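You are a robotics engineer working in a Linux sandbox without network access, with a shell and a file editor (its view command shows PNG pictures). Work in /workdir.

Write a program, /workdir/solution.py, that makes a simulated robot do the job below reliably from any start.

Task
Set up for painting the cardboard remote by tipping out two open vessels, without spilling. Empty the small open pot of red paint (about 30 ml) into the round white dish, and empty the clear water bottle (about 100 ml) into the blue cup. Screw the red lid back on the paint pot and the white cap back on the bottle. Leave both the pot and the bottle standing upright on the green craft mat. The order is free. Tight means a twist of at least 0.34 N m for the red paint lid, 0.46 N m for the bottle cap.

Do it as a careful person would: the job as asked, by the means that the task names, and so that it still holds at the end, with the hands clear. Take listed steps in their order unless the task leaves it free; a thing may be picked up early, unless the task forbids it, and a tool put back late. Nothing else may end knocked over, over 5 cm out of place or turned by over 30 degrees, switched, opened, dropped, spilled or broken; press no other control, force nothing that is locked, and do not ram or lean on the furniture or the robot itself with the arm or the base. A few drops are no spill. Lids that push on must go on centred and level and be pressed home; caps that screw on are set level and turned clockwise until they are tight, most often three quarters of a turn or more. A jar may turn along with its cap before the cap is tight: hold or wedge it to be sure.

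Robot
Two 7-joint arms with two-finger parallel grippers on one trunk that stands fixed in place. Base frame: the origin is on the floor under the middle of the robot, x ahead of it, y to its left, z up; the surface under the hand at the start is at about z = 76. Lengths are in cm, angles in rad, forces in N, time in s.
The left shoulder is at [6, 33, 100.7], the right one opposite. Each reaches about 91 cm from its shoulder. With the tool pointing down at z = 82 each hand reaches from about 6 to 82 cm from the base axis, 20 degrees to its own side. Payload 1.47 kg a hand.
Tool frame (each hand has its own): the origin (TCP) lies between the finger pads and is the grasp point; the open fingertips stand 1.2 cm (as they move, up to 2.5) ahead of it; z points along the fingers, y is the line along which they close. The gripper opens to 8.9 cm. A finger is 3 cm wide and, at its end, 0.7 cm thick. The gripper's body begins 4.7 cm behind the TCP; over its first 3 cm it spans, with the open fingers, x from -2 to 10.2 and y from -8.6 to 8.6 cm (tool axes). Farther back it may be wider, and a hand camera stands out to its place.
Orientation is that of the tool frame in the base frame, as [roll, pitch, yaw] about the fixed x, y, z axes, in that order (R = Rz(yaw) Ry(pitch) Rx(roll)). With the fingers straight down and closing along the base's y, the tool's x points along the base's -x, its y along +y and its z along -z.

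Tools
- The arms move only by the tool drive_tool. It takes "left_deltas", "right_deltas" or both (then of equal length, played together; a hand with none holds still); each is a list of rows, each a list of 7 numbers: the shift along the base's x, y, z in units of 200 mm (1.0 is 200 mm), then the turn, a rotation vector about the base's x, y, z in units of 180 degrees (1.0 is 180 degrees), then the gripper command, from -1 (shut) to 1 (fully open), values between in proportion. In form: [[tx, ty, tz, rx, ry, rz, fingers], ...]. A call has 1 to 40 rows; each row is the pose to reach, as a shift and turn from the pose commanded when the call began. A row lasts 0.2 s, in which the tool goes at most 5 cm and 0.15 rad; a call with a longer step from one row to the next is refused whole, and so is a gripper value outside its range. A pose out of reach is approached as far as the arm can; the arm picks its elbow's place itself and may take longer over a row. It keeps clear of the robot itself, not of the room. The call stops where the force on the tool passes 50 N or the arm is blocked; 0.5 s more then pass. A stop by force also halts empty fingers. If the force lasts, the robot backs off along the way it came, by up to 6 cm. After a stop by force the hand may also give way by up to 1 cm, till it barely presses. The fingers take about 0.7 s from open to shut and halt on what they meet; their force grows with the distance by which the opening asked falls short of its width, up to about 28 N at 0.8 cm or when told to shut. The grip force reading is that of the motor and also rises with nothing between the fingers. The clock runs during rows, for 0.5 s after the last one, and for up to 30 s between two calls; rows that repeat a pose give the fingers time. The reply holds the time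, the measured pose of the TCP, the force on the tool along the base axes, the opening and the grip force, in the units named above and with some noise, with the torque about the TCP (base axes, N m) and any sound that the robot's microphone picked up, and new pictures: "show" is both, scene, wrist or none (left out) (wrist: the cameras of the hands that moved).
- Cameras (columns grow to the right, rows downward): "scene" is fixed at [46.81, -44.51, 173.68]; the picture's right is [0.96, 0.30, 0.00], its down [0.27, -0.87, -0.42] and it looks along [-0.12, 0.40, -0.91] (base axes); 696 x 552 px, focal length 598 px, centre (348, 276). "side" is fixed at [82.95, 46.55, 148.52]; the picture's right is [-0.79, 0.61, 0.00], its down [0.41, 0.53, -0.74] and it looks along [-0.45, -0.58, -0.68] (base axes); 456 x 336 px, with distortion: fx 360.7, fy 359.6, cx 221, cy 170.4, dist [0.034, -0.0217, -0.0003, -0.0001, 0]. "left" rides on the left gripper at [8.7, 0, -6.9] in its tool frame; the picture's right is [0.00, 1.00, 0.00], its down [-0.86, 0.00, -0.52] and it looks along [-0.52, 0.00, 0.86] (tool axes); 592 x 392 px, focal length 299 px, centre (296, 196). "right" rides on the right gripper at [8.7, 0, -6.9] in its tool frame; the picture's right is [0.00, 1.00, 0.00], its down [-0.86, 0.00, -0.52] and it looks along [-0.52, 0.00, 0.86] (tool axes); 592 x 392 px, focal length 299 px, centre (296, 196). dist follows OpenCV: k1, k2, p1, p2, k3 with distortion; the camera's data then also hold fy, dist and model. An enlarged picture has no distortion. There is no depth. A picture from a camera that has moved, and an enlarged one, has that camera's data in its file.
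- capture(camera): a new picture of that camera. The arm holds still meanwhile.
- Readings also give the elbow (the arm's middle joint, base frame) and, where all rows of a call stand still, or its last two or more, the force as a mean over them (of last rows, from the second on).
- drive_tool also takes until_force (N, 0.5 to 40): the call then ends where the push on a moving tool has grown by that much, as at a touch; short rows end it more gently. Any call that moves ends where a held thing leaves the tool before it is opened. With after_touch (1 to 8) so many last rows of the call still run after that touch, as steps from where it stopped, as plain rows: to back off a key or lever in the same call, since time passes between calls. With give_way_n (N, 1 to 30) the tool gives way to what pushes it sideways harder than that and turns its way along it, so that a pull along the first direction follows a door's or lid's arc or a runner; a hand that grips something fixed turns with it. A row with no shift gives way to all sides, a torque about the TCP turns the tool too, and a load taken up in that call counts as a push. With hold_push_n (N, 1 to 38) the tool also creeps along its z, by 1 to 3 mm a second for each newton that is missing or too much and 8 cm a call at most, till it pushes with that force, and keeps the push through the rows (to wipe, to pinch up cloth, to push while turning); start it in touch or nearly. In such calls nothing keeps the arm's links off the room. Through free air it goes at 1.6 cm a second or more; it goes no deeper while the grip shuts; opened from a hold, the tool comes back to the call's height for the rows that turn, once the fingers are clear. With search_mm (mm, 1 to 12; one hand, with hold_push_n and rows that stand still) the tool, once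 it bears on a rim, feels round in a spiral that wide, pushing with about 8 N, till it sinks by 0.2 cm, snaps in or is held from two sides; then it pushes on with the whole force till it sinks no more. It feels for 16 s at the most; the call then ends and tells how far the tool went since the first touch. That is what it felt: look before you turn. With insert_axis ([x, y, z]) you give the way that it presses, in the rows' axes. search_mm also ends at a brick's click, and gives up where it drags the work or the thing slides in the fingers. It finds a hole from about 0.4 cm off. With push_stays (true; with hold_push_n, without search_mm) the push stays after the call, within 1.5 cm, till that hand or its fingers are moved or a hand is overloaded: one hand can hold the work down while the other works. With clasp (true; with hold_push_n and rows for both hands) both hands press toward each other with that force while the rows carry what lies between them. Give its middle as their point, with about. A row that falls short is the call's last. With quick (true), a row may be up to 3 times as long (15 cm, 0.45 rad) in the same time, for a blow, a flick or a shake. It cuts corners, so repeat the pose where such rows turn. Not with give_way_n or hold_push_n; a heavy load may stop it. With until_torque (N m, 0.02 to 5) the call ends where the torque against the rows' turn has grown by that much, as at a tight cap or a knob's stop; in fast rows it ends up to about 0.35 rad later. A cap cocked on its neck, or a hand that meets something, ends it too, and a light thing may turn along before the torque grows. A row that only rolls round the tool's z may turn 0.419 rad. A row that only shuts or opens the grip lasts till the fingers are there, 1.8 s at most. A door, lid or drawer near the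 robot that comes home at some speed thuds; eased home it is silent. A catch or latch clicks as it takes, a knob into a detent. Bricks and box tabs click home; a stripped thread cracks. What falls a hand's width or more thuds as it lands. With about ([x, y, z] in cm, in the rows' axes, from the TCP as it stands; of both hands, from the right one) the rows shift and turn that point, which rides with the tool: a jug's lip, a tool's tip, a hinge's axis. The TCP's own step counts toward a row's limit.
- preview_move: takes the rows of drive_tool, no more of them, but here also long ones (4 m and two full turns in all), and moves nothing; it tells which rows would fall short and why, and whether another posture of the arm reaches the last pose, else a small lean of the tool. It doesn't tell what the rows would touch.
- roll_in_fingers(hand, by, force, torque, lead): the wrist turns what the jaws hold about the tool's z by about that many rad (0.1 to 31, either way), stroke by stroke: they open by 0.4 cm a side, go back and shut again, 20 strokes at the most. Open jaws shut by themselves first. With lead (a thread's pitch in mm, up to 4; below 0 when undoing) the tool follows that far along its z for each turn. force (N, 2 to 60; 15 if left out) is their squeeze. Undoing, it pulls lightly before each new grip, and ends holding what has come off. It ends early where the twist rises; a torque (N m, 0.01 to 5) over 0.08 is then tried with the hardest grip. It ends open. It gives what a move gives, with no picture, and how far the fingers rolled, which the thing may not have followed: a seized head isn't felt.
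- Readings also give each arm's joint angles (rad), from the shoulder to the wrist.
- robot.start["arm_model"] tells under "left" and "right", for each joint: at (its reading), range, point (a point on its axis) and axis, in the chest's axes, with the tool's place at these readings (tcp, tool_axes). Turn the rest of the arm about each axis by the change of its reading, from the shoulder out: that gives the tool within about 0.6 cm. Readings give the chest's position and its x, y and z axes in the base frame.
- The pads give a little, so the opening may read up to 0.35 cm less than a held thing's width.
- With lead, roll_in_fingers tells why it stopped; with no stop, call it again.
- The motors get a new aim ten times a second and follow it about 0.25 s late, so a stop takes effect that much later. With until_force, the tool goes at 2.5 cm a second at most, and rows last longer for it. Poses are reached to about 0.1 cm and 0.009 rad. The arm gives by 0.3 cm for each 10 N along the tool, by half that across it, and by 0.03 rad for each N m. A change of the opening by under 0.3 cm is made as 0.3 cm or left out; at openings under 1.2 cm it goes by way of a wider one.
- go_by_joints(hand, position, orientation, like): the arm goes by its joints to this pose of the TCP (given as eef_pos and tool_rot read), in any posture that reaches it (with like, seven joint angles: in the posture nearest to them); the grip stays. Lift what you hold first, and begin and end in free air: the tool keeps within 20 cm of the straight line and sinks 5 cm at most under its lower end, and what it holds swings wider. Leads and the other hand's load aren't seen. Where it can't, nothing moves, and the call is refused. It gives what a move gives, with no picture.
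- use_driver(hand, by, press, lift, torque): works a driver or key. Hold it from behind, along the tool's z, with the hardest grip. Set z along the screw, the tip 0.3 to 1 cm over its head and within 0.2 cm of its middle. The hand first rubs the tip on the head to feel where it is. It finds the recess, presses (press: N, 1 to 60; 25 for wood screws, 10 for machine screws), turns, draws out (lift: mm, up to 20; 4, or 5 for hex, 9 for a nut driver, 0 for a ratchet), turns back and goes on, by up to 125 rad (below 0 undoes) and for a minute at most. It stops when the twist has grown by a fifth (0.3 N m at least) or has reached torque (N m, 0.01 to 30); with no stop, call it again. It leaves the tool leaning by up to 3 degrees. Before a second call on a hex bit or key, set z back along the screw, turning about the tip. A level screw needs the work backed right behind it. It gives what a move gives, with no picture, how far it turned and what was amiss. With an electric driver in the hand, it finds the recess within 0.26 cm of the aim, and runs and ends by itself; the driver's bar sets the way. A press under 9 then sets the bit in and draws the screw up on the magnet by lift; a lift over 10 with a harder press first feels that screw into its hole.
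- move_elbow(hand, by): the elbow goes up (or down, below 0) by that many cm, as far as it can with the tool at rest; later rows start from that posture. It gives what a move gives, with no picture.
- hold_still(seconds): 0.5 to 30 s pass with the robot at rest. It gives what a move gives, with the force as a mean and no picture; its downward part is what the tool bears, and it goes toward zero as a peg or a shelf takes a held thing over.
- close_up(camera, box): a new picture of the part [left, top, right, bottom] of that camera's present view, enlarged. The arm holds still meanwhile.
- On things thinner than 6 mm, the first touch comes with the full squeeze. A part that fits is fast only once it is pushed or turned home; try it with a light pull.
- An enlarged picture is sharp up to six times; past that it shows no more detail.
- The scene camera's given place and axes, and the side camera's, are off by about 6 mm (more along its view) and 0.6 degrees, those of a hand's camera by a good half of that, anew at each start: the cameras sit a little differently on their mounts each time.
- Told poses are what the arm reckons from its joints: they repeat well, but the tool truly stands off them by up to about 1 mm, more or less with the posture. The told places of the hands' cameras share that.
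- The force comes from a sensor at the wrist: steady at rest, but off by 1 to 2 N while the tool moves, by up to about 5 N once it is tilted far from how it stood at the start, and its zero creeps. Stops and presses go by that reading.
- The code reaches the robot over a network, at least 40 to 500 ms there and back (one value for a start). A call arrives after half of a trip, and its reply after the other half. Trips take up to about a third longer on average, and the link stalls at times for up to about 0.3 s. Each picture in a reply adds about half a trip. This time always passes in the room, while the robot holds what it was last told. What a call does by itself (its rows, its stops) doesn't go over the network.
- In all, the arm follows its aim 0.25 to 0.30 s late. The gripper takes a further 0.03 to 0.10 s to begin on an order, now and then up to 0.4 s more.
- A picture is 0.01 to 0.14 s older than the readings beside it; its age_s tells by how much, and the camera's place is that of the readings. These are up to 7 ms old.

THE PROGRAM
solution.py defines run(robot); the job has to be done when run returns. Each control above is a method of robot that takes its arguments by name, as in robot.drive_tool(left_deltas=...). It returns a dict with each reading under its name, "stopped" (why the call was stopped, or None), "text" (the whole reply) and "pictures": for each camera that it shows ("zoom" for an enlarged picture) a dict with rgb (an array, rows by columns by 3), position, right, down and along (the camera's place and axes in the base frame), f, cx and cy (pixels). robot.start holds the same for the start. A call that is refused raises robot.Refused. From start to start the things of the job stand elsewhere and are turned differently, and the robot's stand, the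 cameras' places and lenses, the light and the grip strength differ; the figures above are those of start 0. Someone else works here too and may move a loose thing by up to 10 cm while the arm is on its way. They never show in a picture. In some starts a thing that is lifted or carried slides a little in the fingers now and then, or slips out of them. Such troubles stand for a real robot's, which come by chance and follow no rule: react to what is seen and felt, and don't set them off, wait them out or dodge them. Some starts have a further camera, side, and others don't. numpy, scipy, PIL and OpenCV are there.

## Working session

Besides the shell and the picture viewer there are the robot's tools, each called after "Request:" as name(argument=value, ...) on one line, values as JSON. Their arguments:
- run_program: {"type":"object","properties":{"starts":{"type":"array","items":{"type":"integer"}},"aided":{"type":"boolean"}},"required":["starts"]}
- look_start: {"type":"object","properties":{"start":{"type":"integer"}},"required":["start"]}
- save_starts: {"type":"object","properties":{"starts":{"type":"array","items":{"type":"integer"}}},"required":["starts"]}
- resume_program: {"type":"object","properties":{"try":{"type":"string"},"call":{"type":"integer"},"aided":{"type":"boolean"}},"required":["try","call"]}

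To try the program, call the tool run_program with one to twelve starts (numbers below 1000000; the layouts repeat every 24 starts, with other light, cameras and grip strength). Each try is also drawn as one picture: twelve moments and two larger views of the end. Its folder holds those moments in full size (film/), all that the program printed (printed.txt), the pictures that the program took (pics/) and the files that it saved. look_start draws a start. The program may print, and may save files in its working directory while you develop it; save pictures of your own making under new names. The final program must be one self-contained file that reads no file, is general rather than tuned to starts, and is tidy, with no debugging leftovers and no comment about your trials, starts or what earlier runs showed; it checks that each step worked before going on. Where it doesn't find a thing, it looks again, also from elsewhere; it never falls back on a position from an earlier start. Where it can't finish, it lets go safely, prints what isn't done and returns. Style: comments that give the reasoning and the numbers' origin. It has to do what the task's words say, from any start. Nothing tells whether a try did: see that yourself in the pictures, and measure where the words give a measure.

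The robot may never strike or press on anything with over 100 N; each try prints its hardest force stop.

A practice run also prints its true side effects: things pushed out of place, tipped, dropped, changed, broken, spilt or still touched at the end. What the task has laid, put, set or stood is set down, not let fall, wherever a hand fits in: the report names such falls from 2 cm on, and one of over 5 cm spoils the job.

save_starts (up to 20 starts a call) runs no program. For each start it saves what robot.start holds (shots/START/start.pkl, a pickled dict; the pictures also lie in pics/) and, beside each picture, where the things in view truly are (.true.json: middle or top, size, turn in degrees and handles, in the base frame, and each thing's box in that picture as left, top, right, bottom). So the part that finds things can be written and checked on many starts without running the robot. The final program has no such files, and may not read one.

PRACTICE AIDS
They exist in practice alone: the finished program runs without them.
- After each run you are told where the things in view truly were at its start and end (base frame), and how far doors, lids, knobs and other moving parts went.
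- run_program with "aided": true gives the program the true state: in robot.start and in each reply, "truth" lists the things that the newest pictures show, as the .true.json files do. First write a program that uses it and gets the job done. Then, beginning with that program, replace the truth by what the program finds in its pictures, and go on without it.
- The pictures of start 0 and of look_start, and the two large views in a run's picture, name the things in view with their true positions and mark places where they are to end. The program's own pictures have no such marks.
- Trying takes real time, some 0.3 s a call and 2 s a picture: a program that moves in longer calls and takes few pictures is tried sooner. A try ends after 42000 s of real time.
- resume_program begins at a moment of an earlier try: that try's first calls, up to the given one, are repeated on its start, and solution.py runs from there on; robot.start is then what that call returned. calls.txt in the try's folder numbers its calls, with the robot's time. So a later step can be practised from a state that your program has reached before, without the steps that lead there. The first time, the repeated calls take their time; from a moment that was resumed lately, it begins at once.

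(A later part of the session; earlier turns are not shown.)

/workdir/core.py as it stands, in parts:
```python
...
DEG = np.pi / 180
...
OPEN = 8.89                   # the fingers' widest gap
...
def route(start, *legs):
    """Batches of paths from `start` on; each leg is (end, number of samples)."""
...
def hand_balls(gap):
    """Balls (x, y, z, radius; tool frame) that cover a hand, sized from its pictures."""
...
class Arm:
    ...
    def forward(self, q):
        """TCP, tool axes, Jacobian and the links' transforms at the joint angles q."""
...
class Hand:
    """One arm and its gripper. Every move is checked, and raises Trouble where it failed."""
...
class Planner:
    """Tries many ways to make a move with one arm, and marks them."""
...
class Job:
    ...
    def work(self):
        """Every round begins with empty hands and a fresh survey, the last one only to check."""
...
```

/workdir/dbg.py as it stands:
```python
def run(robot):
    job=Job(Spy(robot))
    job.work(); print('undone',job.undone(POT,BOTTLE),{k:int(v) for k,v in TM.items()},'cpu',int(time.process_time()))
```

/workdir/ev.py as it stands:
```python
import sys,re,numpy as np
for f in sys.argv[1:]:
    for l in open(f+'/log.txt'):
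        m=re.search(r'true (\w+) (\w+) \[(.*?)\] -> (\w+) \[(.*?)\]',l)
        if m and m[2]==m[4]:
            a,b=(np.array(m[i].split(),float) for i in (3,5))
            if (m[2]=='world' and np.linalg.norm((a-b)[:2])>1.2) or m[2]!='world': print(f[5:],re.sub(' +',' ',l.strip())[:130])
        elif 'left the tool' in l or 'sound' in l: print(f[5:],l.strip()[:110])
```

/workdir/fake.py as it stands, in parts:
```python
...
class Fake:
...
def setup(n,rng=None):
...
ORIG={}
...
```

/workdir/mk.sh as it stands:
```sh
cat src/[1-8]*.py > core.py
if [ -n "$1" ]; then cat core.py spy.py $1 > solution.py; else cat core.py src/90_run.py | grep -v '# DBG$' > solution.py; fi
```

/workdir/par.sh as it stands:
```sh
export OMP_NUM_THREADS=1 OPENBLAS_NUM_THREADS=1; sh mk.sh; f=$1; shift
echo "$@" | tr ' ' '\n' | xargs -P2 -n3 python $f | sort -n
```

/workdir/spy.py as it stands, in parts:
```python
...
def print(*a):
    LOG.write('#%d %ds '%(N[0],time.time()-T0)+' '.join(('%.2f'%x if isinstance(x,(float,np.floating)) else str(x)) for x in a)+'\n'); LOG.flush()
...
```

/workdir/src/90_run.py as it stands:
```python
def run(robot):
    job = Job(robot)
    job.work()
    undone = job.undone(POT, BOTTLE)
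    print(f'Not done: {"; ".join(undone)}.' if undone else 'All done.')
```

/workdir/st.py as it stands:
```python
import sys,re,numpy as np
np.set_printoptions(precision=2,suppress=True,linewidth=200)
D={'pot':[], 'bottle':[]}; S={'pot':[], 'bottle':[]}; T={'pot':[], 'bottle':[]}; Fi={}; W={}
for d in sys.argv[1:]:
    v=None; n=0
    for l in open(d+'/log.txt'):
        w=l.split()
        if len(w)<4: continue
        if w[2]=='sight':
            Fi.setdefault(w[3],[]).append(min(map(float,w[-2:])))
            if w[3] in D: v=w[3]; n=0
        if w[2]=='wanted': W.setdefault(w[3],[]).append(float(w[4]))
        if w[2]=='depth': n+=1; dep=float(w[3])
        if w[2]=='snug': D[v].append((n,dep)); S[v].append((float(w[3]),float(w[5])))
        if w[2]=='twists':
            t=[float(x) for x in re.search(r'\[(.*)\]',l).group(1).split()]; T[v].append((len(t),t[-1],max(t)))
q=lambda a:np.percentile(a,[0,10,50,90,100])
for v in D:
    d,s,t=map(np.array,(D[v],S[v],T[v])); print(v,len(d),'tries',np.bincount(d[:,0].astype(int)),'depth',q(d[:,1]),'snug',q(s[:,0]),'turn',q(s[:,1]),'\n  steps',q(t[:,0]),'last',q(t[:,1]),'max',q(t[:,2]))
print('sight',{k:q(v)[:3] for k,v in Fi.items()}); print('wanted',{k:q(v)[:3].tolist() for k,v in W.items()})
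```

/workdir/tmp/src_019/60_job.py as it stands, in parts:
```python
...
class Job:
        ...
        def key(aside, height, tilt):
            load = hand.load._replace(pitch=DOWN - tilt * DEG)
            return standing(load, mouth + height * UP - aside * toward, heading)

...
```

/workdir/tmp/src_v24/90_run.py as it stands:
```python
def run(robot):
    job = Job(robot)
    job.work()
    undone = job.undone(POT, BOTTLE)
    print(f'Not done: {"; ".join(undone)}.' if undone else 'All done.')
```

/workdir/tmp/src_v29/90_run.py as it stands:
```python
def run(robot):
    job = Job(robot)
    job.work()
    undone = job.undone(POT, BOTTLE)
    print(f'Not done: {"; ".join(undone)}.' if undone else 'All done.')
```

```bash
cd /workdir && cat fake.py
```

```text
import core; from core import *
import pickle,sys,time,json
np.set_printoptions(precision=2,suppress=True,linewidth=220)
LAY=json.load(open('layouts.json'))
class Fake:
    class Refused(Exception): pass
    def __init__(s,n):
        s.start=pickle.load(open(f'shots/{n}/start.pkl','rb')); s.now=dict(s.start); s.A={h:Arm(s.start,h) for h in SIDE}; s.t=0
        for h in SIDE: s.set(h,np.array(s.start[h+'_joint angles']))
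        s.start=dict(s.now)
    def set(s,h,q):
        p,R,_,_=s.A[h].forward(q[None]); s.now.update({h+'_joint angles':q,h+'_eef_pos':p[0],h+'_tool_rot':Rotation.from_matrix(R[0]).as_euler('xyz'),'stopped':None})
    def ik(s,h,q,p,R,n):
        A=s.A[h]
        for _ in range(n):
            pp,RR,J,_=A.forward(q[None]); J=J[0]; e=np.r_[(p-pp[0])/20,Rotation.from_matrix(R@RR[0].T).as_rotvec()]
            if np.linalg.norm(e)<1e-4: break
            q=np.clip(q+J.T@np.linalg.solve(J@J.T+1e-3*np.eye(6),e),A.low,A.high)
        return q
    def drive_tool(s,**k):
        h='left' if 'left_deltas' in k else 'right'; rows=np.array(k[h+'_deltas']); q=s.now[h+'_joint angles']; p,R,_,_=s.A[h].forward(q[None])
        d=np.diff(np.vstack([np.zeros(7),rows]),axis=0)
        if np.linalg.norm(d[:,:3],axis=1).max()>.25: raise s.Refused('step')
        stop=k.get('until_force')==4
        for r in rows[:-4] if stop else rows: q=s.ik(h,q,p[0]+r[:3]*20,Rotation.from_rotvec(r[3:6]*np.pi).as_matrix()@R[0],6)
        s.set(h,q); s.t+=.2*len(rows)+.7; s.now['stopped']='as was asked' if stop else None; s.now[h+'_torque']=[0,0,1e3]
        if rows[-1,6]>-1: s.now[h+'_finger_gap']=(rows[-1,6]+1)/2*OPEN
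        return dict(s.now)
    def go_by_joints(s,hand,position,orientation,like):
        s.set(hand,s.ik(hand,np.array(like),np.array(position),Rotation.from_euler('xyz',orientation).as_matrix(),20)); s.t+=3; return dict(s.now)
    def hold_still(s,seconds): s.t+=seconds; return dict(s.now)
def setup(n,rng=None):
    W={k:np.array(v) for k,v in LAY[str(n)].items()}; out=[]
    if rng is not None:
        names=['pot','bottle','cup','dish','lid','cap']; k=rng.choice(names)
        for _ in range(100):
            a=rng.uniform(0,6.3); p=W[k]+rng.uniform(5,10)*np.array([np.cos(a),np.sin(a)])
            if p[0]>min(W[o][0] for o in names)-2 and all(np.linalg.norm(p-W[o])>SHAPES[o].radius+SHAPES[k].radius+2.5 for o in names if o!=k) and not(p[0]>W['mat'][0]-14): W[k]=p; out.append('%s->%s'%(k,p.round())); break
    def init(s,link,hands):
        s.link,s.hands=link,hands; s.shapes={k:SHAPES[k] for k in list(SHAPES)[:6]}; s.places={k:W[k] for k in s.shapes}; s.weights={}; s.fallen={}
        d=np.abs(GRID-W['mat']); s.mat=np.maximum(0,np.minimum(11-d[...,0],15-d[...,1]))
        box=lambda c,h:np.linalg.norm(np.maximum(np.abs(GRID-LAY[str(n)]['lid']-[32.1,-15.9]-c)-h,0),axis=-1)
        s.clutter=np.minimum(box([-1.6,23.6],[8.5,6]),box([-5,-45],[5,8]))
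    Scene.__init__=init; Scene.survey=lambda s:None; Scene.notice_moves=lambda s,w=None:False; Scene.view=lambda s,c:None
    def grasp(s,load): s.fingers(0); s.link.now[s.name+'_finger_gap']=s.link.robot.now[s.name+'_finger_gap']=2*SHAPES[load.name].radius; s.load=load
    Hand.grasp=grasp; tw=[0]
    def feel(s,times=1): tw[0]+=.3; return np.array([[0,0,tw[0]],[0,0,tw[0]]])
    Hand.feel=feel; Job.note_grip=Job.follow_slide=lambda s,h,*a:False; Job.drained=lambda *a:True; Job.sight_twice=lambda s,h,name,foot,opp:(h.drive(opp),(foot,False))[1]
    core.print=lambda *a:out.append('!!'+a[0][14:]) if a[0].startswith('Looking') else None if a[0]=='plan spot' else None
    return out
ORIG={}
def spy(out):
    def w(obj,name,f):
        o=ORIG.setdefault(name,getattr(obj,name))
        def g(*a,**k): r=o(*a,**k); x=f(r,*a); x and out.append(x); return r
        setattr(obj,name,g)
    w(Planner,'pour',lambda r,s,v,l,re:'%s %s %.2f h%d/%d'%(v.name,s.hand.name[0],r[0],r[1].key[3]/DEG,r[3][0,3]/DEG) if len(re)>1 else 'z%.0f/%.2f'%(r[2][10,2],r[0]))
    w(Job,'deliver',lambda r,s,h,p:'dz%.0f'%p[10,2])
    w(Planner,'top_grasp',lambda r,*a:'top %.2f t%d'%(r[0],r[3]) if r[0]<.7 or not r[3] else 0)
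    w(core,'plan_hold',lambda r,v,h,sc,*a:'hold %.2f l%s |'%(r[0],r[1]) if v.cap not in sc.shapes else 0)
if __name__=='__main__':
    for n in map(int,sys.argv[1:]):
        out=setup(n%24,np.random.default_rng(n) if n>=24 else None); spy(out); t=time.time(); r=Fake(n%24); job=Job(r)
        try: job.work()
        except NotImplementedError: out.append('HELD')
        print(n,'OK' if not job.undone(POT,BOTTLE) else 'FAIL',' '.join(out)[:230],'%.0fs/%.0f'%(time.time()-t,r.t),flush=True)
```

```bash
cd /workdir && sed -i "s/stop=k.get('until_force')==4/stop=k.get('until_force') in (4,2.5)/" fake.py && time sh par.sh fake.py $(seq 0 23) 2>&1 | cut -c1-60 | awk '{print $2}' | sort | uniq -c; sh mk.sh dbg.py; cp -r src tmp/src_v30
```

```text
     24 OK
real	1m24.308s
user	2m37.206s
sys	0m3.054s
```

Request:
run_program(starts=[68,69,70,71,72,73,74,75,76,77,78,79], aided=true)

```text
start 68: the program ran to its end; ended at 647 s after 312 calls; force stops 0; side effects: none; picture: runs/031_start68/film.png
truly, at the start (base frame, cm): red paint pot middle [45.1, 26.3, 78.7], turned -95.0 degrees; mixing dish middle [26.2, -4.3, 77.5], turned -19.0 degrees; green craft mat top [53.4, 2.9, 76.3], turned 8.0 degrees; water bottle middle [41.3, -15.2, 84.4], turned 164.0 degrees; brush water cup middle [28.1, -18.0, 80.3], turned -89.0 degrees; red paint lid middle [29.1, 16.7, 76.6], turned -90.0 degrees; card offcut middle [55.8, 23.0, 76.5], turned 40.0 degrees; card offcut middle [54.8, 27.1, 76.5], turned -65.0 degrees; scrap tray middle [59.2, 25.1, 77.5], turned -90.0 degrees; card offcut middle [58.0, 26.3, 76.5], turned -110.0 degrees; card offcut middle [59.9, 22.7, 76.5], turned -20.0 degrees; green craft mat middle [53.4, 2.9, 76.1], turned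 7.0 degrees; card offcut middle [61.4, 27.5, 76.5], turned 10.0 degrees; card offcut middle [63.0, 24.6, 76.5], turned 125.0 degrees; bottle cap middle [52.0, -23.4, 76.8], turned -90.0 degrees; sanding block middle [73.7, 26.0, 77.5], turned -85.0 degrees
truly, at the end (base frame, cm): red paint pot middle [42.5, 10.1, 79.0], turned 135.0 degrees; mixing dish middle [26.2, -4.3, 77.5], turned -19.0 degrees; green craft mat top [53.4, 2.9, 76.3], turned 8.0 degrees; water bottle middle [44.0, -4.7, 84.7], turned 126.0 degrees; brush water cup middle [28.1, -18.0, 80.3], turned -89.0 degrees; bottle cap middle [44.0, -4.7, 92.7], turned -39.0 degrees; red paint lid middle [42.5, 10.1, 81.5], turned 52.0 degrees; card offcut middle [54.8, 27.1, 76.5], turned -65.0 degrees; card offcut middle [55.8, 23.0, 76.5], turned 40.0 degrees; card offcut middle [58.0, 26.3, 76.5], turned -110.0 degrees; scrap tray middle [59.2, 25.1, 77.5], turned -90.0 degrees; open glue tube middle [52.4, -48.8, 76.3], turned 158.0 degrees; remote shell middle [60.2, -43.0, 77.7], turned -69.0 degrees

start 69: the program ran to its end; ended at 577 s after 322 calls; force stops 0; side effects: none; picture: runs/031_start69/film.png
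truly, at the start (base frame, cm): red paint pot middle [55.8, 25.1, 78.7], turned 49.0 degrees; mixing dish middle [38.0, 3.9, 77.5], turned 174.0 degrees; green craft mat top [70.4, -2.9, 76.3], turned -95.0 degrees; water bottle middle [32.9, -44.0, 84.4], turned 149.0 degrees; brush water cup middle [39.1, -19.2, 80.3], turned -13.0 degrees; red paint lid middle [39.3, 14.9, 76.6], turned -95.0 degrees
truly, at the end (base frame, cm): red paint pot middle [63.5, 6.5, 79.0], turned -3.0 degrees; mixing dish middle [38.0, 3.9, 77.5], turned 174.0 degrees; green craft mat top [70.4, -2.9, 76.3], turned -95.0 degrees; water bottle middle [66.3, -12.4, 84.7], turned 64.0 degrees; brush water cup middle [39.1, -19.2, 80.3], turned -13.0 degrees; bottle cap middle [66.3, -12.4, 92.7], turned -50.0 degrees

start 70: the program ran to its end; ended at 514 s after 305 calls; force stops 0; side effects: none; picture: runs/031_start70/film.png
truly, at the start (base frame, cm): red paint pot middle [36.0, 26.2, 78.7], turned 121.0 degrees; mixing dish middle [38.9, 9.1, 77.5], turned 120.0 degrees; green craft mat top [61.9, -0.4, 76.3], turned -89.0 degrees; water bottle middle [45.7, -42.9, 84.4], turned 157.0 degrees; brush water cup middle [36.1, -13.3, 80.3], turned 32.0 degrees; red paint lid middle [29.2, 14.1, 76.6], turned -89.0 degrees; bottle cap middle [52.8, -25.5, 76.8], turned -89.0 degrees; card offcut middle [55.8, 20.9, 76.5], turned 41.0 degrees; card offcut middle [54.6, 25.0, 76.5], turned -64.0 degrees; green craft mat middle [61.9, -0.4, 76.1], turned -91.0 degrees; card offcut middle [59.9, 20.7, 76.5], turned -19.0 degrees; scrap tray middle [59.1, 23.1, 77.5], turned -89.0 degrees; card offcut middle [57.8, 24.2, 76.5], turned -109.0 degrees
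truly, at the end (base frame, cm): red paint pot middle [55.2, 7.4, 79.0], turned 40.0 degrees; mixing dish middle [38.9, 9.1, 77.5], turned 120.0 degrees; green craft mat top [61.9, -0.4, 76.3], turned -89.0 degrees; water bottle middle [59.0, -9.3, 84.7], turned 110.0 degrees; brush water cup middle [36.1, -13.3, 80.3], turned 32.0 degrees; bottle cap middle [59.0, -9.3, 92.7], turned 130.0 degrees; card offcut middle [54.6, 25.0, 76.5], turned -64.0 degrees; card offcut middle [55.8, 20.9, 76.5], turned 41.0 degrees; card offcut middle [57.8, 24.2, 76.5], turned -109.0 degrees; scrap tray middle [59.1, 23.1, 77.5], turned -89.0 degrees; red paint lid middle [55.2, 7.4, 81.5], turned 47.0 degrees
truly, parts that move: glue timer dial turns from 0 (shut) to 355 (open) degrees: 0 at the start, 0 to 0 on the way, 0 at the end

start 71: the program ran to its end; ended at 488 s after 272 calls; force stops 0; side effects: none; picture: runs/031_start71/film.png
truly, at the start (base frame, cm): red paint pot middle [29.5, 24.8, 78.7], turned 41.0 degrees; mixing dish middle [45.4, 16.8, 77.5], turned -82.0 degrees; green craft mat top [62.8, 2.8, 76.3], turned -87.0 degrees; water bottle middle [34.0, -9.2, 84.4], turned 1.0 degrees; brush water cup middle [32.7, -19.5, 80.3], turned 23.0 degrees; bottle cap middle [54.6, -22.7, 76.8], turned -87.0 degrees; red paint lid middle [29.5, 16.0, 76.6], turned -87.0 degrees; green craft mat middle [62.8, 2.8, 76.1], turned -88.0 degrees; remote shell middle [63.9, -41.8, 77.7], turned -65.0 degrees; cover panel middle [61.4, -42.4, 76.1], turned -66.0 degrees
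truly, at the end (base frame, cm): red paint pot middle [64.8, 7.5, 79.0], turned -35.0 degrees; mixing dish middle [45.4, 16.8, 77.5], turned -82.0 degrees; green craft mat top [62.8, 2.8, 76.3], turned -87.0 degrees; water bottle middle [60.8, -8.4, 84.7], turned -36.0 degrees; brush water cup middle [32.7, -19.5, 80.3], turned 23.0 degrees; bottle cap middle [60.8, -8.4, 92.7], turned 164.0 degrees; card offcut middle [54.5, 27.9, 76.5], turned -62.0 degrees; card offcut middle [55.9, 23.8, 76.5], turned 43.0 degrees; card offcut middle [57.8, 27.2, 76.5], turned -107.0 degrees; scrap tray middle [59.0, 26.1, 77.5], turned -87.0 degrees; card offcut middle [61.1, 28.6, 76.5], turned 13.0 degrees

start 72: the program ran to its end; ended at 660 s after 347 calls; force stops 0; side effects: none; picture: runs/031_start72/film.png
truly, at the start (base frame, cm): red paint pot middle [53.4, 16.5, 78.7], turned -116.0 degrees; mixing dish middle [35.5, -10.9, 77.5], turned -93.0 degrees; green craft mat top [69.7, 2.9, 76.3], turned -92.0 degrees; water bottle middle [35.8, -36.9, 84.4], turned -85.0 degrees; brush water cup middle [51.5, -6.5, 80.3], turned -141.0 degrees; red paint lid middle [37.6, 18.8, 76.6], turned -92.0 degrees; open glue tube middle [59.4, -47.3, 76.3], turned 157.0 degrees; bottle cap middle [59.5, -21.8, 76.8], turned -92.0 degrees; cover panel middle [64.8, -42.0, 76.1], turned -70.0 degrees; remote shell middle [67.3, -41.6, 77.7], turned -70.0 degrees; short end strip middle [42.5, -61.4, 76.1], turned -92.0 degrees; white-faced panel middle [35.5, -61.2, 76.1], turned -92.0 degrees; green craft mat middle [69.7, 2.9, 76.1], turned -93.0 degrees; card offcut middle [64.4, 24.5, 76.5], turned 38.0 degrees; card offcut middle [63.5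, 28.6, 76.5], turned -67.0 degrees; long side strip middle [76.1, -40.7, 76.1], turned -91.0 degrees
truly, at the end (base frame, cm): red paint pot middle [63.2, 14.3, 79.0], turned -175.0 degrees; mixing dish middle [35.5, -10.9, 77.5], turned -93.0 degrees; green craft mat top [69.7, 2.9, 76.3], turned -92.0 degrees; water bottle middle [63.1, -7.1, 84.7], turned -153.0 degrees; brush water cup middle [51.5, -6.5, 80.3], turned -141.0 degrees; bottle cap middle [63.1, -7.1, 92.7], turned 156.0 degrees

start 73: the program ran to its end; ended at 545 s after 263 calls; force stops 0; side effects: none; picture: runs/031_start73/film.png
truly, at the start (base frame, cm): red paint pot middle [50.7, -3.0, 78.7], turned -67.0 degrees; mixing dish middle [49.7, 27.8, 77.5], turned 11.0 degrees; green craft mat top [70.3, 0.2, 76.3], turned -93.0 degrees; water bottle middle [42.4, -26.3, 84.4], turned -148.0 degrees; brush water cup middle [35.1, 5.0, 80.3], turned -88.0 degrees; red paint lid middle [38.6, 16.7, 76.6], turned -93.0 degrees; bottle cap middle [59.7, -24.3, 76.8], turned -93.0 degrees; open glue tube middle [59.1, -49.8, 76.3], turned 156.0 degrees; cover panel middle [64.6, -44.6, 76.1], turned -71.0 degrees; remote shell middle [67.1, -44.2, 77.7], turned -71.0 degrees
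truly, at the end (base frame, cm): red paint pot middle [63.2, 5.2, 79.0], turned -129.0 degrees; mixing dish middle [49.7, 27.8, 77.5], turned 11.0 degrees; green craft mat top [70.4, 0.2, 76.3], turned -93.0 degrees; water bottle middle [64.0, -9.7, 84.7], turned 124.0 degrees; brush water cup middle [35.1, 5.0, 80.3], turned -88.0 degrees; bottle cap middle [64.0, -9.7, 92.7], turned 149.0 degrees

start 74: the program ran to its end; ended at 678 s after 394 calls; force stops 0; side effects: none; picture: runs/031_start74/film.png
truly, at the start (base frame, cm): red paint pot middle [32.7, 28.3, 78.7], turned -124.0 degrees; mixing dish middle [41.5, -3.1, 77.5], turned 92.0 degrees; green craft mat top [69.9, 6.5, 76.3], turned -84.0 degrees; water bottle middle [45.8, -28.2, 84.4], turned 165.0 degrees; brush water cup middle [47.7, -13.9, 80.3], turned -44.0 degrees; red paint lid middle [36.1, 18.2, 76.6], turned -84.0 degrees
truly, at the end (base frame, cm): red paint pot middle [62.5, 12.9, 79.0], turned -124.0 degrees; mixing dish middle [41.5, -3.1, 77.5], turned 92.0 degrees; green craft mat top [70.0, 6.6, 76.3], turned -84.0 degrees; water bottle middle [64.8, -3.6, 84.7], turned 70.0 degrees; brush water cup middle [47.7, -13.9, 80.3], turned -44.0 degrees; bottle cap middle [64.8, -3.6, 92.7], turned 65.0 degrees; card offcut middle [60.5, 31.2, 76.5], turned -59.0 degrees

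start 75: the program ran to its end; ended at 561 s after 310 calls; force stops 0; side effects: none; picture: runs/031_start75/film.png
truly, at the start (base frame, cm): red paint pot middle [40.0, 40.6, 78.7], turned -138.0 degrees; mixing dish middle [42.5, 28.5, 77.5], turned 17.0 degrees; green craft mat top [65.5, 7.9, 76.3], turned -79.0 degrees; water bottle middle [51.7, -18.8, 84.4], turned 78.0 degrees; brush water cup middle [38.6, -8.3, 80.3], turned 41.0 degrees; red paint lid middle [34.1, 25.5, 76.6], turned -84.0 degrees
truly, at the end (base frame, cm): red paint pot middle [56.5, 19.2, 79.0], turned 163.0 degrees; mixing dish middle [42.5, 28.5, 77.5], turned 17.0 degrees; green craft mat top [65.5, 7.9, 76.3], turned -79.0 degrees; water bottle middle [64.9, -2.2, 84.7], turned -5.0 degrees; brush water cup middle [38.6, -8.3, 80.3], turned 41.0 degrees; red paint lid middle [56.5, 19.2, 81.5], turned 32.0 degrees; card offcut middle [58.6, 38.5, 76.5], turned -59.0 degrees; card offcut middle [60.1, 34.5, 76.5], turned 46.0 degrees

start 76: the program ran to its end; ended at 528 s after 259 calls; force stops 0; side effects: none; picture: runs/031_start76/film.png
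truly, at the start (base frame, cm): red paint pot middle [42.8, 33.0, 78.7], turned 30.0 degrees; mixing dish middle [43.8, 3.3, 77.5], turned -138.0 degrees; green craft mat top [65.1, 3.4, 76.3], turned 95.0 degrees; water bottle middle [58.3, -33.8, 84.4], turned 104.0 degrees; brush water cup middle [39.3, -19.0, 80.3], turned 158.0 degrees; red paint lid middle [36.7, 18.6, 76.6], turned -86.0 degrees
truly, at the end (base frame, cm): red paint pot middle [57.5, 14.1, 79.0], turned -52.0 degrees; mixing dish middle [43.8, 3.3, 77.5], turned -138.0 degrees; green craft mat top [65.2, 3.4, 76.3], turned 95.0 degrees; water bottle middle [66.4, -6.3, 84.7], turned 64.0 degrees; brush water cup middle [39.3, -19.0, 80.3], turned 158.0 degrees; red paint lid middle [57.5, 14.1, 81.5], turned 52.0 degrees; bottle cap middle [66.4, -6.3, 92.7], turned 161.0 degrees; card offcut middle [61.5, 30.9, 76.5], turned -61.0 degrees
truly, parts that move: glue timer dial turns from 0 (shut) to 355 (open) degrees: 0 at the start, 0 to 0 on the way, 0 at the end

start 77: the program ran to its end; ended at 520 s after 307 calls; force stops 0; side effects: none; picture: runs/031_start77/film.png
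truly, at the start (base frame, cm): red paint pot middle [42.5, 31.4, 78.7], turned -60.0 degrees; mixing dish middle [49.3, 19.1, 77.5], turned -26.0 degrees; green craft mat top [68.9, 11.1, 76.3], turned -84.0 degrees; water bottle middle [45.2, -35.5, 84.4], turned 158.0 degrees; brush water cup middle [44.8, 3.5, 80.3], turned 133.0 degrees; bottle cap middle [62.2, -14.8, 76.8], turned -84.0 degrees; red paint lid middle [34.9, 22.4, 76.6], turned -84.0 degrees; open glue tube middle [65.6, -40.0, 76.3], turned 165.0 degrees
truly, at the end (base frame, cm): red paint pot middle [61.5, 18.0, 79.0], turned -169.0 degrees; mixing dish middle [49.3, 19.1, 77.5], turned -26.0 degrees; green craft mat top [68.9, 11.1, 76.3], turned -84.0 degrees; water bottle middle [63.0, 0.0, 84.7], turned 67.0 degrees; brush water cup middle [44.8, 3.5, 80.3], turned 133.0 degrees; red paint lid middle [61.5, 18.0, 81.5], turned 55.0 degrees; card offcut middle [59.2, 35.7, 76.5], turned -59.0 degrees; card offcut middle [60.8, 31.7, 76.5], turned 46.0 degrees

start 78: the program ran to its end; ended at 588 s after 326 calls; force stops 0; side effects: none; picture: runs/031_start78/film.png
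truly, at the start (base frame, cm): red paint pot middle [29.5, 6.1, 78.7], turned -166.0 degrees; mixing dish middle [40.6, 7.1, 77.5], turned -1.0 degrees; green craft mat top [62.2, -1.9, 76.3], turned -96.0 degrees; water bottle middle [39.6, -38.7, 84.4], turned -154.0 degrees; brush water cup middle [25.5, -19.5, 80.3], turned -23.0 degrees; bottle cap middle [50.3, -25.9, 76.8], turned -96.0 degrees; red paint lid middle [31.3, 16.1, 76.6], turned -96.0 degrees
truly, at the end (base frame, cm): red paint pot middle [56.7, 9.6, 79.0], turned 106.0 degrees; mixing dish middle [40.6, 7.1, 77.5], turned -1.0 degrees; green craft mat top [62.2, -1.9, 76.3], turned -96.0 degrees; water bottle middle [58.8, -10.2, 84.7], turned 122.0 degrees; brush water cup middle [25.5, -19.5, 80.3], turned -23.0 degrees; bottle cap middle [58.8, -10.2, 92.7], turned 121.0 degrees; card offcut middle [57.8, 24.1, 76.5], turned -71.0 degrees; red paint lid middle [56.7, 9.6, 81.5], turned 50.0 degrees; remote shell middle [56.7, -46.1, 77.7], turned -74.0 degrees; cover panel middle [54.1, -46.4, 76.1], turned -74.0 degrees; open glue tube middle [48.4, -51.3, 76.3], turned 153.0 degrees

start 79: the program ran to its end; ended at 612 s after 309 calls; force stops 0; side effects: none; picture: runs/031_start79/film.png
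truly, at the start (base frame, cm): red paint pot middle [33.7, 30.4, 78.7], turned 51.0 degrees; mixing dish middle [43.8, 16.1, 77.5], turned 6.0 degrees; green craft mat top [63.3, -0.3, 76.3], turned -95.0 degrees; water bottle middle [40.5, -44.4, 84.4], turned 163.0 degrees; brush water cup middle [42.7, -17.1, 80.3], turned -162.0 degrees; red paint lid middle [32.1, 17.3, 76.6], turned -95.0 degrees; bottle cap middle [51.8, -24.4, 76.8], turned -95.0 degrees
truly, at the end (base frame, cm): red paint pot middle [60.3, 7.2, 79.0], turned 4.0 degrees; mixing dish middle [43.8, 16.1, 77.5], turned 6.0 degrees; green craft mat top [63.3, -0.3, 76.3], turned -95.0 degrees; water bottle middle [55.6, -9.7, 84.7], turned 132.0 degrees; brush water cup middle [42.7, -17.1, 80.3], turned -162.0 degrees; bottle cap middle [55.6, -9.7, 92.7], turned 155.0 degrees; card offcut middle [58.5, 25.7, 76.5], turned -70.0 degrees; remote shell middle [58.5, -44.6, 77.7], turned -73.0 degrees; open glue tube middle [50.3, -49.9, 76.3], turned 154.0 degrees; cover panel middle [55.9, -44.8, 76.1], turned -74.0 degrees
truly, parts that move: glue timer dial turns from 0 (shut) to 355 (open) degrees: 0 at the start, 0 to 0 on the way, 0 at the end
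```

```bash
cd /workdir; for d in runs/031_*; do echo "== $d"; grep -E "Looking|undone|changed|SLID|STOP|SHORT|certain|lighter|sound" $d/log.txt | cut -c1-170; done; python st.py runs/031_* | cut -c1-200
```

```text
== runs/031_start68
#60 1464s lighter 0.57
#62 1468s SLID
#173 2522s lighter 0.93
#215 2684s SLID
#215 2684s Looking again: the cap has slid in the right hand.
#312 3111s undone [] {'drive_tool': 2641, 'go_by_joints': 87, 'capture': 198, 'hold_still': 82, 'close_up': 27} cpu 59
== runs/031_start69
#60 1431s lighter 0.07
#158 1878s SLID
#180 2320s lighter 0.97
#223 2526s SLID
#223 2526s Looking again: the cap has slid in the right hand.
#322 2956s undone [] {'drive_tool': 2552, 'go_by_joints': 84, 'capture': 145, 'hold_still': 69, 'close_up': 23} cpu 61
== runs/031_start70
#42 150s SLID
#42 150s Looking again: the pot has slid in the left hand.
#108 1643s lighter 0.23
#221 2587s lighter 0.97
#305 2910s undone [] {'drive_tool': 2546, 'go_by_joints': 90, 'capture': 112, 'hold_still': 68, 'close_up': 11} cpu 59
== runs/031_start71
#60 1485s lighter 0.37
#68 1560s    STOP stopped in row 1 (left hand): the held thing left the tool; the commanded pose is now the measured one
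#68 1560s Looking again: the pot slipped out of the left hand.
#188 2505s lighter 1.07
#272 2822s undone [] {'drive_tool': 2479, 'go_by_joints': 81, 'capture': 100, 'hold_still': 74, 'close_up': 13} cpu 56
== runs/031_start72
#60 1472s lighter 0.27
#114 1765s Looking again: the right hand did not reach its goal.
#214 2632s lighter 1.13
#219 2641s Looking again: there is no room on the mat to close the bottle.
#346 3118s undone [] {'drive_tool': 2613, 'go_by_joints': 137, 'capture': 171, 'hold_still': 91, 'close_up': 18} cpu 67
== runs/031_start73
#61 1616s lighter 0.57
#175 2584s lighter 1.20
#242 2883s Looking again: the left hand did not reach its goal.
#262 2960s undone [] {'drive_tool': 2559, 'go_by_joints': 94, 'capture': 137, 'hold_still': 83, 'close_up': 16} cpu 44
== runs/031_start74
#60 1509s lighter 0.30
#67 1561s    STOP stopped in row 31 (left hand): the held thing left the tool; the commanded pose is now the measured one
#67 1561s Looking again: the pot slipped out of the left hand.
#156 1946s Looking again: the right hand did not reach its goal.
#216 2556s lighter 1.30
#259 2686s SLID
#259 2686s Looking again: the cap has slid in the right hand.
#393 3220s undone [] {'drive_tool': 2768, 'go_by_joints': 123, 'capture': 133, 'hold_still': 63, 'close_up': 21} cpu 85
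== runs/031_start75
#60 1449s lighter 0.47
#62 1451s SLID
#171 2420s lighter 1.17
#210 2578s SLID
#210 2578s Looking again: the cap has slid in the right hand.
#310 2979s undone [] {'drive_tool': 2558, 'go_by_joints': 108, 'capture': 126, 'hold_still': 91, 'close_up': 22} cpu 61
== runs/031_start76
#60 1464s lighter 0.40
#62 1468s SLID
#174 2546s lighter 0.93
#259 2911s undone [] {'drive_tool': 2535, 'go_by_joints': 83, 'capture': 137, 'hold_still': 78, 'close_up': 17} cpu 42
== runs/031_start77
#42 127s SLID
#42 127s Looking again: the pot has slid in the left hand.
#108 1591s lighter -0.10
#222 2572s lighter 1.13
#307 2903s undone [] {'drive_tool': 2545, 'go_by_joints': 101, 'capture': 108, 'hold_still': 63, 'close_up': 11} cpu 58
== runs/031_start78
#24 119s    SHORT [ 1.14  0.25  0.38  1.97 -0.65  1.72  2.59] [23.11 -1.33 94.28] [24.02 -0.3  84.8   0.87  0.65  0.  ] [0.  0.2 0.2] ['left hand out of reach, approached
#24 119s Looking again: the left hand did not reach its goal.
#82 1607s lighter 0.83
#201 2549s lighter 1.33
#254 2777s Looking again: the left hand did not reach its goal.
#325 3048s undone [] {'drive_tool': 2617, 'go_by_joints': 126, 'capture': 113, 'hold_still': 81, 'close_up': 18} cpu 66
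== runs/031_start79
#60 1488s lighter 0.27
#175 2444s lighter 1.07
#180 2460s Looking again: there is no room on the mat to close the bottle.
#309 3029s undone [] {'drive_tool': 2584, 'go_by_joints': 86, 'capture': 190, 'hold_still': 82, 'close_up': 17} cpu 57
pot 12 tries [ 0 12] depth [0.47 0.5  0.55 0.58 0.58] snug [0.75 0.78 0.82 0.85 0.86] turn [320. 320. 320. 320. 320.] 
  steps [4. 4. 5. 7. 9.] last [0.48 0.49 0.51 0.53 0.53] max [0.48 0.49 0.51 0.53 0.53]
bottle 12 tries [ 0 12] depth [0.92 0.94 0.96 0.98 1.09] snug [1.2  1.21 1.23 1.25 1.37] turn [320. 320. 320. 320. 320.] 
  steps [4. 4. 5. 6. 6.] last [0.52 0.64 0.67 0.71 0.72] max [0.52 0.64 0.67 0.71 0.72]
sight {'lid': array([0.62, 0.73, 0.86]), 'pot': array([0.79, 0.82, 0.9 ]), 'cap': array([0.58, 0.59, 0.62]), 'bottle': array([0.7 , 0.71, 0.74])}
wanted {'pot': [0.54, 0.808, 0.99], 'dish': [0.82, 0.912, 1.0150000000000001], 'lid': [0.65, 0.687, 0.845], 'bottle': [0.58, 0.66, 0.84], 'cup': [0.97, 0.978, 1.05], 'cap': [0.43, 0.485, 0.605]}
```

```bash
cd /workdir && python ev.py runs/031_* | cut -c1-200; grep -h "wanted" runs/031_*/log.txt | awk '{print $4,$5,$6,$7}' | sort -k2 -n | head -20
```

```text
031_start68 #67 1520s true pot left [0.15 0.01 0.32] -> left [0. 0.01 0.09] tilt 12 yaw -145.00
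031_start68 #212 2676s true cap right [0. 0.02 1.81] -> right [-0.06 -0.07 1.02] tilt 1 yaw 119.00
031_start69 #67 1466s true pot left [0.04 0.02 0.19] -> left [-0.39 0.03 -0.4 ] tilt 0 yaw 75.00
031_start69 #213 2483s true cap right [0.03 0.02 1.76] -> right [ 0.1 -0.03 2.58] tilt 0 yaw -93.00
031_start70 #41 149s true pot left [ 0.21 -0.04 0.46] -> left [-1.96 0.06 1.9 ] tilt 0 yaw 81.00
031_start71 #51 399s true pot left [0.06 0.01 0.26] -> left [-0.61 -0.02 0.49] tilt 64 yaw 63.00
031_start71 #68 1560s true pot world [64.4 8.7 79.5] -> world [65.5 7.1 79.4] tilt 15 yaw 44.00
031_start71 #68 1560s    STOP stopped in row 1 (left hand): the held thing left the tool; the commanded pose is now the me
031_start74 #56 1472s true pot left [0.27 0.04 0.51] -> left [-0.26 0.07 0.28] tilt 34 yaw -131.00
031_start74 #67 1561s    STOP stopped in row 31 (left hand): the held thing left the tool; the commanded pose is now the m
031_start74 #68 1570s true pot world [58.7 15.7 79.7] -> world [59. 13.6 79. ] tilt 0 yaw -55.00
031_start74 #256 2680s true cap right [-0.04 -0.03 1.79] -> right [-0. 0.05 1.53] tilt 0 yaw 129.00
031_start74 #265 2717s true cap right [-0. 0.05 1.53] -> right [ 0.03 -0.02 1.11] tilt 0 yaw 130.00
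031_start75 #67 1504s true pot left [ 0.32 -0.01 0.61] -> left [-0.07 -0.08 0.22] tilt 8 yaw -121.00
031_start75 #68 1510s true pot left [-0.07 -0.08 0.22] -> left [-0.31 -0.02 -0.04] tilt 8 yaw -120.00
031_start75 #207 2572s true cap right [ 0.02 -0.03 1.79] -> right [-0.07 -0.02 1.39] tilt 0 yaw 152.00
031_start76 #53 1188s true pot left [0.08 0. 0.32] -> left [ 0.36 -0.02 0.73] tilt 127 yaw 123.00
031_start77 #41 126s true pot left [-0.1 0.12 0.06] -> left [-2.58 0.13 1.89] tilt 0 yaw -115.00
031_start77 #99 738s true pot left [-0.07 0.17 0.07] -> left [ 0.11 -0.2 0.19] tilt 63 yaw -96.00
031_start77 #101 1412s true pot left [ 0.11 -0.2 0.19] -> left [ 0.37 -0.24 0. ] tilt 124 yaw -80.00
031_start77 #104 1567s true pot left [ 0.37 -0.24 0. ] -> left [-0.1 0.01 0.06] tilt 27 yaw -150.00
031_start78 #242 2707s true cap right [0.11 0.1 1.83] -> right [-0.07 -0.14 1.85] tilt 0 yaw 104.00
cap 0.43 1.79 0.43
cap 0.46 2.48 0.46
cap 0.51 2.18 0.51
cap 0.53 2.36 0.53
pot 0.54 2.49 0.54
cap 0.56 2.71 0.56
pot 0.56 3.30 0.62
cap 0.57 2.43 0.57
cap 0.57 2.58 0.57
bottle 0.58 2.36 0.58
cap 0.60 2.26 0.61
cap 0.61 2.81 0.61
cap 0.62 2.79 0.62
bottle 0.63 2.77 0.63
bottle 0.63 2.79 0.63
bottle 0.63 2.88 0.64
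bottle 0.64 2.82 0.64
lid 0.65 2.80 0.65
bottle 0.66 2.22 0.66
bottle 0.66 2.37 0.66
```

```bash
cd /workdir && cat lr.sh; for a in "72 108 116" "74 150 158" "73 236 245" "78 248 256"; do set -- $a; echo == $1; sh lr.sh runs/031_start$1 $2 $3 | cut -c1-200; sed -n "$(($2+1)),$(($3+2))p" runs/031_start$1/calls.txt | cut -c1-330; done
```

```text
# log range: sh lr.sh folder from to
awk -v a=$2 -v b=$3 '{n=substr($1,2)+0} n>=a&&n<=b' $1/log.txt | sed -E 's/^(#[0-9]+) [0-9]+s/\1/; s/ +/ /g; s/\[ /[/g; s/ \]/]/g; s/; the commanded pose is now the measured one//' | grep -v 'plan spot' | cut -c1-150
== 72
#110 true pot world [63.4 14. 79.] -> world [63.3 14.3 79.] tilt 0 yaw -175.00
#110 snug 0.82 turned 320.00
#111 true lid left [-0.02 0.02 1.92] -> world [63.2 14.3 81.5] tilt 0 yaw 66.00
#113 true lid world [63.2 14.3 81.5] -> left [0.02 0.03 1.82] tilt 0 yaw 66.00
#114 true pot world [63.3 14.3 79.] -> world [63.2 14.3 83.7] tilt 0 yaw -176.00
#114 Looking again: the right hand did not reach its goal.
#115 true pot world [63.2 14.3 83.7] -> world [63.2 14.3 83.1] tilt 0 yaw -175.00
#116 true pot world [63.2 14.3 83.1] -> world [63.2 14.3 79.] tilt 0 yaw -175.00
109 214.3 s drive_tool
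110 215.3 s drive_tool
111 216.6 s drive_tool
112 223.3 s drive_tool
113 225.0 s drive_tool
114 226.6 s drive_tool
115 227.7 s drive_tool
116 233.1 s drive_tool
117 234.6 s drive_tool
118 237.3 s drive_tool
== 74
#152 true pot world [62.5 12.7 79.] -> world [62.5 13. 79.] tilt 0 yaw -122.00
#152 snug 0.80 turned 320.00
#153 true lid left [-0.02 -0.04 1.88] -> world [62.5 13. 81.5] tilt 0 yaw 68.00
#155 true lid world [62.5 13. 81.5] -> left [-0.04 0.01 1.85] tilt 0 yaw 68.00
#156 true pot world [62.5 13. 79.] -> world [62.4 13. 83.8] tilt 1 yaw -122.00
#156 Looking again: the right hand did not reach its goal.
#157 true pot world [62.4 13. 83.8] -> world [62.5 13. 83.] tilt 1 yaw -122.00
#158 true pot world [62.5 13. 83.] -> world [62.5 12.9 79.] tilt 0 yaw -122.00
151 258.8 s drive_tool
152 259.6 s drive_tool
153 260.9 s drive_tool
154 267.5 s drive_tool
155 269.0 s drive_tool
156 270.5 s drive_tool
157 271.4 s drive_tool
158 276.6 s drive_tool
159 277.6 s drive_tool
160 280.1 s drive_tool
== 73
#238 twists [0. 0.32 0.55 0.62 0.63 0.71] z 94.39 turned 0.37
#239 true bottle left [1.41 0.07 0.76] -> world [64.1 -9.7 84.9] tilt 0 yaw 124.00
#242 Looking again: the left hand did not reach its goal.
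#245 true cap right [0.06 0.02 1.6] -> world [64. -9.7 92.7] tilt 0 yaw 149.00
237 492.0 s drive_tool
238 493.0 s drive_tool
239 494.5 s drive_tool
240 496.5 s drive_tool
241 498.3 s drive_tool
242 500.9 s drive_tool
243 506.8 s go_by_joints
244 508.4 s drive_tool
245 510.4 s drive_tool
246 513.4 s drive_tool
247 516.9 s go_by_joints
== 78
#249 true bottle world [58.7 -9.7 84.7] -> world [58.9 -10.1 84.7] tilt 1 yaw 127.00
#250 snug 1.20 turned 320.00
#251 true cap right [-0.07 -0.14 1.85] -> world [58.8 -10.3 92.7] tilt 0 yaw 144.00
#253 true cap world [58.8 -10.3 92.7] -> right [-0.12 0.1 1.72] tilt 1 yaw 144.00
#254 Looking again: the left hand did not reach its goal.
#256 true cap right [-0.12 0.1 1.72] -> world [58.8 -10.2 92.7] tilt 0 yaw 144.00
249 453.8 s drive_tool
250 454.7 s drive_tool
251 455.9 s drive_tool
252 460.9 s drive_tool
253 462.0 s drive_tool
254 462.9 s drive_tool
255 464.4 s drive_tool
256 466.3 s drive_tool
257 468.2 s drive_tool
258 471.0 s go_by_joints
```

```bash
cd /workdir && cat > t_sw.py <<'EOF'
from fake import *
import fake
for n in map(int,sys.argv[1:]):
    out=setup(n%24); r=Fake(n%24); job=Job(r); o=ORIG.setdefault('swing',Hand.swing); rows=[]
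    def sw(s,key,q):
        qs=route(s.q,(q,20))[0]; p=s.arm.forward(qs)[0]; a,b=s.position,key[:3]
        t=np.clip((p-a)@(b-a)/((b-a)@(b-a)+1e-9),0,1); dev=np.linalg.norm(p-a-t[:,None]*(b-a),axis=1).max()
        room=Planner(s,job.scene).room(qs,hand_balls(OPEN)).min()
        rows.append('%s dev %.0f sink %.1f room %.1f h%d q %s'%(s.name[0],dev,min(a[2],b[2])-p[:,2].min(),room,key[3]/DEG,q.round(1)) if np.abs(key-s.home).max()>.1 else '%s home dev %.0f sink %.1f room %.1f'%(s.name[0],dev,min(a[2],b[2])-p[:,2].min(),room))
        o(s,key,q)
    Hand.swing=sw; job.work(); print(n); print('\n'.join('   '+x for x in rows))
EOF
export OMP_NUM_THREADS=1; sh mk.sh; python t_sw.py 72 74 73 78 64
```

```text
72
   l home dev 3 sink 2.1 room 17.3
   r home dev 4 sink 2.2 room 17.3
   l dev 0 sink -0.0 room 14.0 h-59 q [ 0.3 -0.6 -0.4  2.4  0.8  1.  -1.5]
   l home dev 1 sink -0.2 room 16.3
   r dev 12 sink 7.7 room 3.2 h0 q [ 0.7  0.1  0.4  2.1 -1.7  1.2  2.1]
   r home dev 12 sink 7.7 room 5.2
   l home dev 2 sink 0.5 room 17.3
   r dev 2 sink 0.0 room 17.4 h70 q [ 0.5 -0.7 -1.5  2.1  0.6  1.8 -1.9]
   r home dev 8 sink -1.8 room 17.3
   l dev 9 sink -0.0 room 10.5 h-50 q [ 0.7 -0.2 -0.2  2.2  2.2  0.5 -2.4]
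   l home dev 9 sink -1.7 room 8.8
   r home dev 4 sink -0.3 room 17.3
74
   l home dev 3 sink 2.3 room 17.3
   r home dev 5 sink 1.5 room 17.3
   l dev 2 sink 0.0 room 15.0 h-90 q [ 0.7 -0.9 -1.   2.1  0.2  1.7 -1.6]
   l home dev 20 sink -1.7 room 16.2
   r dev 12 sink 7.5 room 3.1 h0 q [ 0.8  0.1  0.4  2.  -1.7  1.2  2.1]
   r home dev 12 sink 7.5 room 5.1
   l home dev 2 sink 0.7 room 17.3
   r dev 2 sink 0.0 room 17.5 h90 q [-0.7  0.3 -0.2  1.7  1.1  2.2 -2.3]
   r home dev 3 sink -0.1 room 17.3
   l dev 4 sink -0.0 room 10.5 h-59 q [ 0.3 -0.2 -0.1  2.3  1.8  0.9 -2.2]
   l home dev 4 sink -1.0 room 10.4
   r home dev 5 sink -0.3 room 17.3
73
   l home dev 3 sink 2.2 room 17.3
   r home dev 4 sink 2.3 room 17.3
   l dev 3 sink -0.0 room 17.5 h-100 q [ 0.3  0.1 -0.2  1.7  0.9  1.5 -1.8]
   l home dev 2 sink -0.4 room 17.3
   r dev 5 sink -0.0 room 17.7 h100 q [ 0.2  0.7 -0.4  1.2  1.6  1.9 -1.9]
   r home dev 5 sink -0.9 room 17.3
   l home dev 2 sink -0.2 room 17.3
   r dev 3 sink 0.0 room 17.7 h110 q [-0.5  0.6 -0.1  1.3  1.   2.4 -2.3]
   r home dev 4 sink -0.2 room 17.3
   l dev 6 sink 0.0 room 10.5 h-59 q [ 0.3 -0.1  0.1  2.2  2.   0.8 -2.2]
   l home dev 6 sink -1.2 room 10.7
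   r home dev 3 sink -0.4 room 17.3
78
   l home dev 2 sink 1.9 room 17.3
   r home dev 5 sink 1.4 room 17.3
   l dev 6 sink 3.3 room 5.1 h50 q [ 1.2  0.2  0.4  1.5 -0.7  2.1  2.3]
   l home dev 7 sink 4.4 room 17.3
   r dev 2 sink 0.0 room 14.8 h90 q [ 0.3  0.1 -0.3  2.   1.5  1.5 -2.1]
   r home dev 2 sink -0.6 room 15.5
   l home dev 2 sink 0.7 room 17.3
   l dev 10 sink -0.0 room 8.0 h-110 q [ 1.   0.5 -0.5  1.5  1.7  1.4 -1.9]
   l home dev 5 sink -0.9 room 17.3
   l dev 12 sink 6.8 room 5.5 h-10 q [ 0.6 -0.1  0.5  2.2 -1.8  0.9  2.1]
   l home dev 12 sink 6.8 room 4.2
   r home dev 2 sink -0.4 room 17.3
64
   l home dev 2 sink 2.1 room 17.3
   r home dev 4 sink 2.1 room 17.3
   l dev 0 sink 0.0 room 17.4 h-90 q [ 0.3 -0.4 -0.7  2.1  0.6  1.7 -1.9]
   l home dev 3 sink -0.2 room 15.9
   r dev 12 sink 8.5 room 1.0 h-20 q [ 1.1  0.1  0.2  2.  -1.5  1.6  2.1]
   r home dev 12 sink 8.5 room 2.8
   l home dev 3 sink 1.0 room 17.3
   r dev 2 sink 0.0 room 16.6 h70 q [ 0.7 -0.7 -1.3  2.2  0.7  1.5 -1.9]
   r home dev 8 sink -1.7 room 17.3
   l dev 6 sink 0.0 room 10.5 h-100 q [ 0.3  0.7 -0.2  1.2  1.5  1.6 -1.9]
   l home dev 6 sink -0.8 room 17.3
   r home dev 3 sink -0.3 room 17.3
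```

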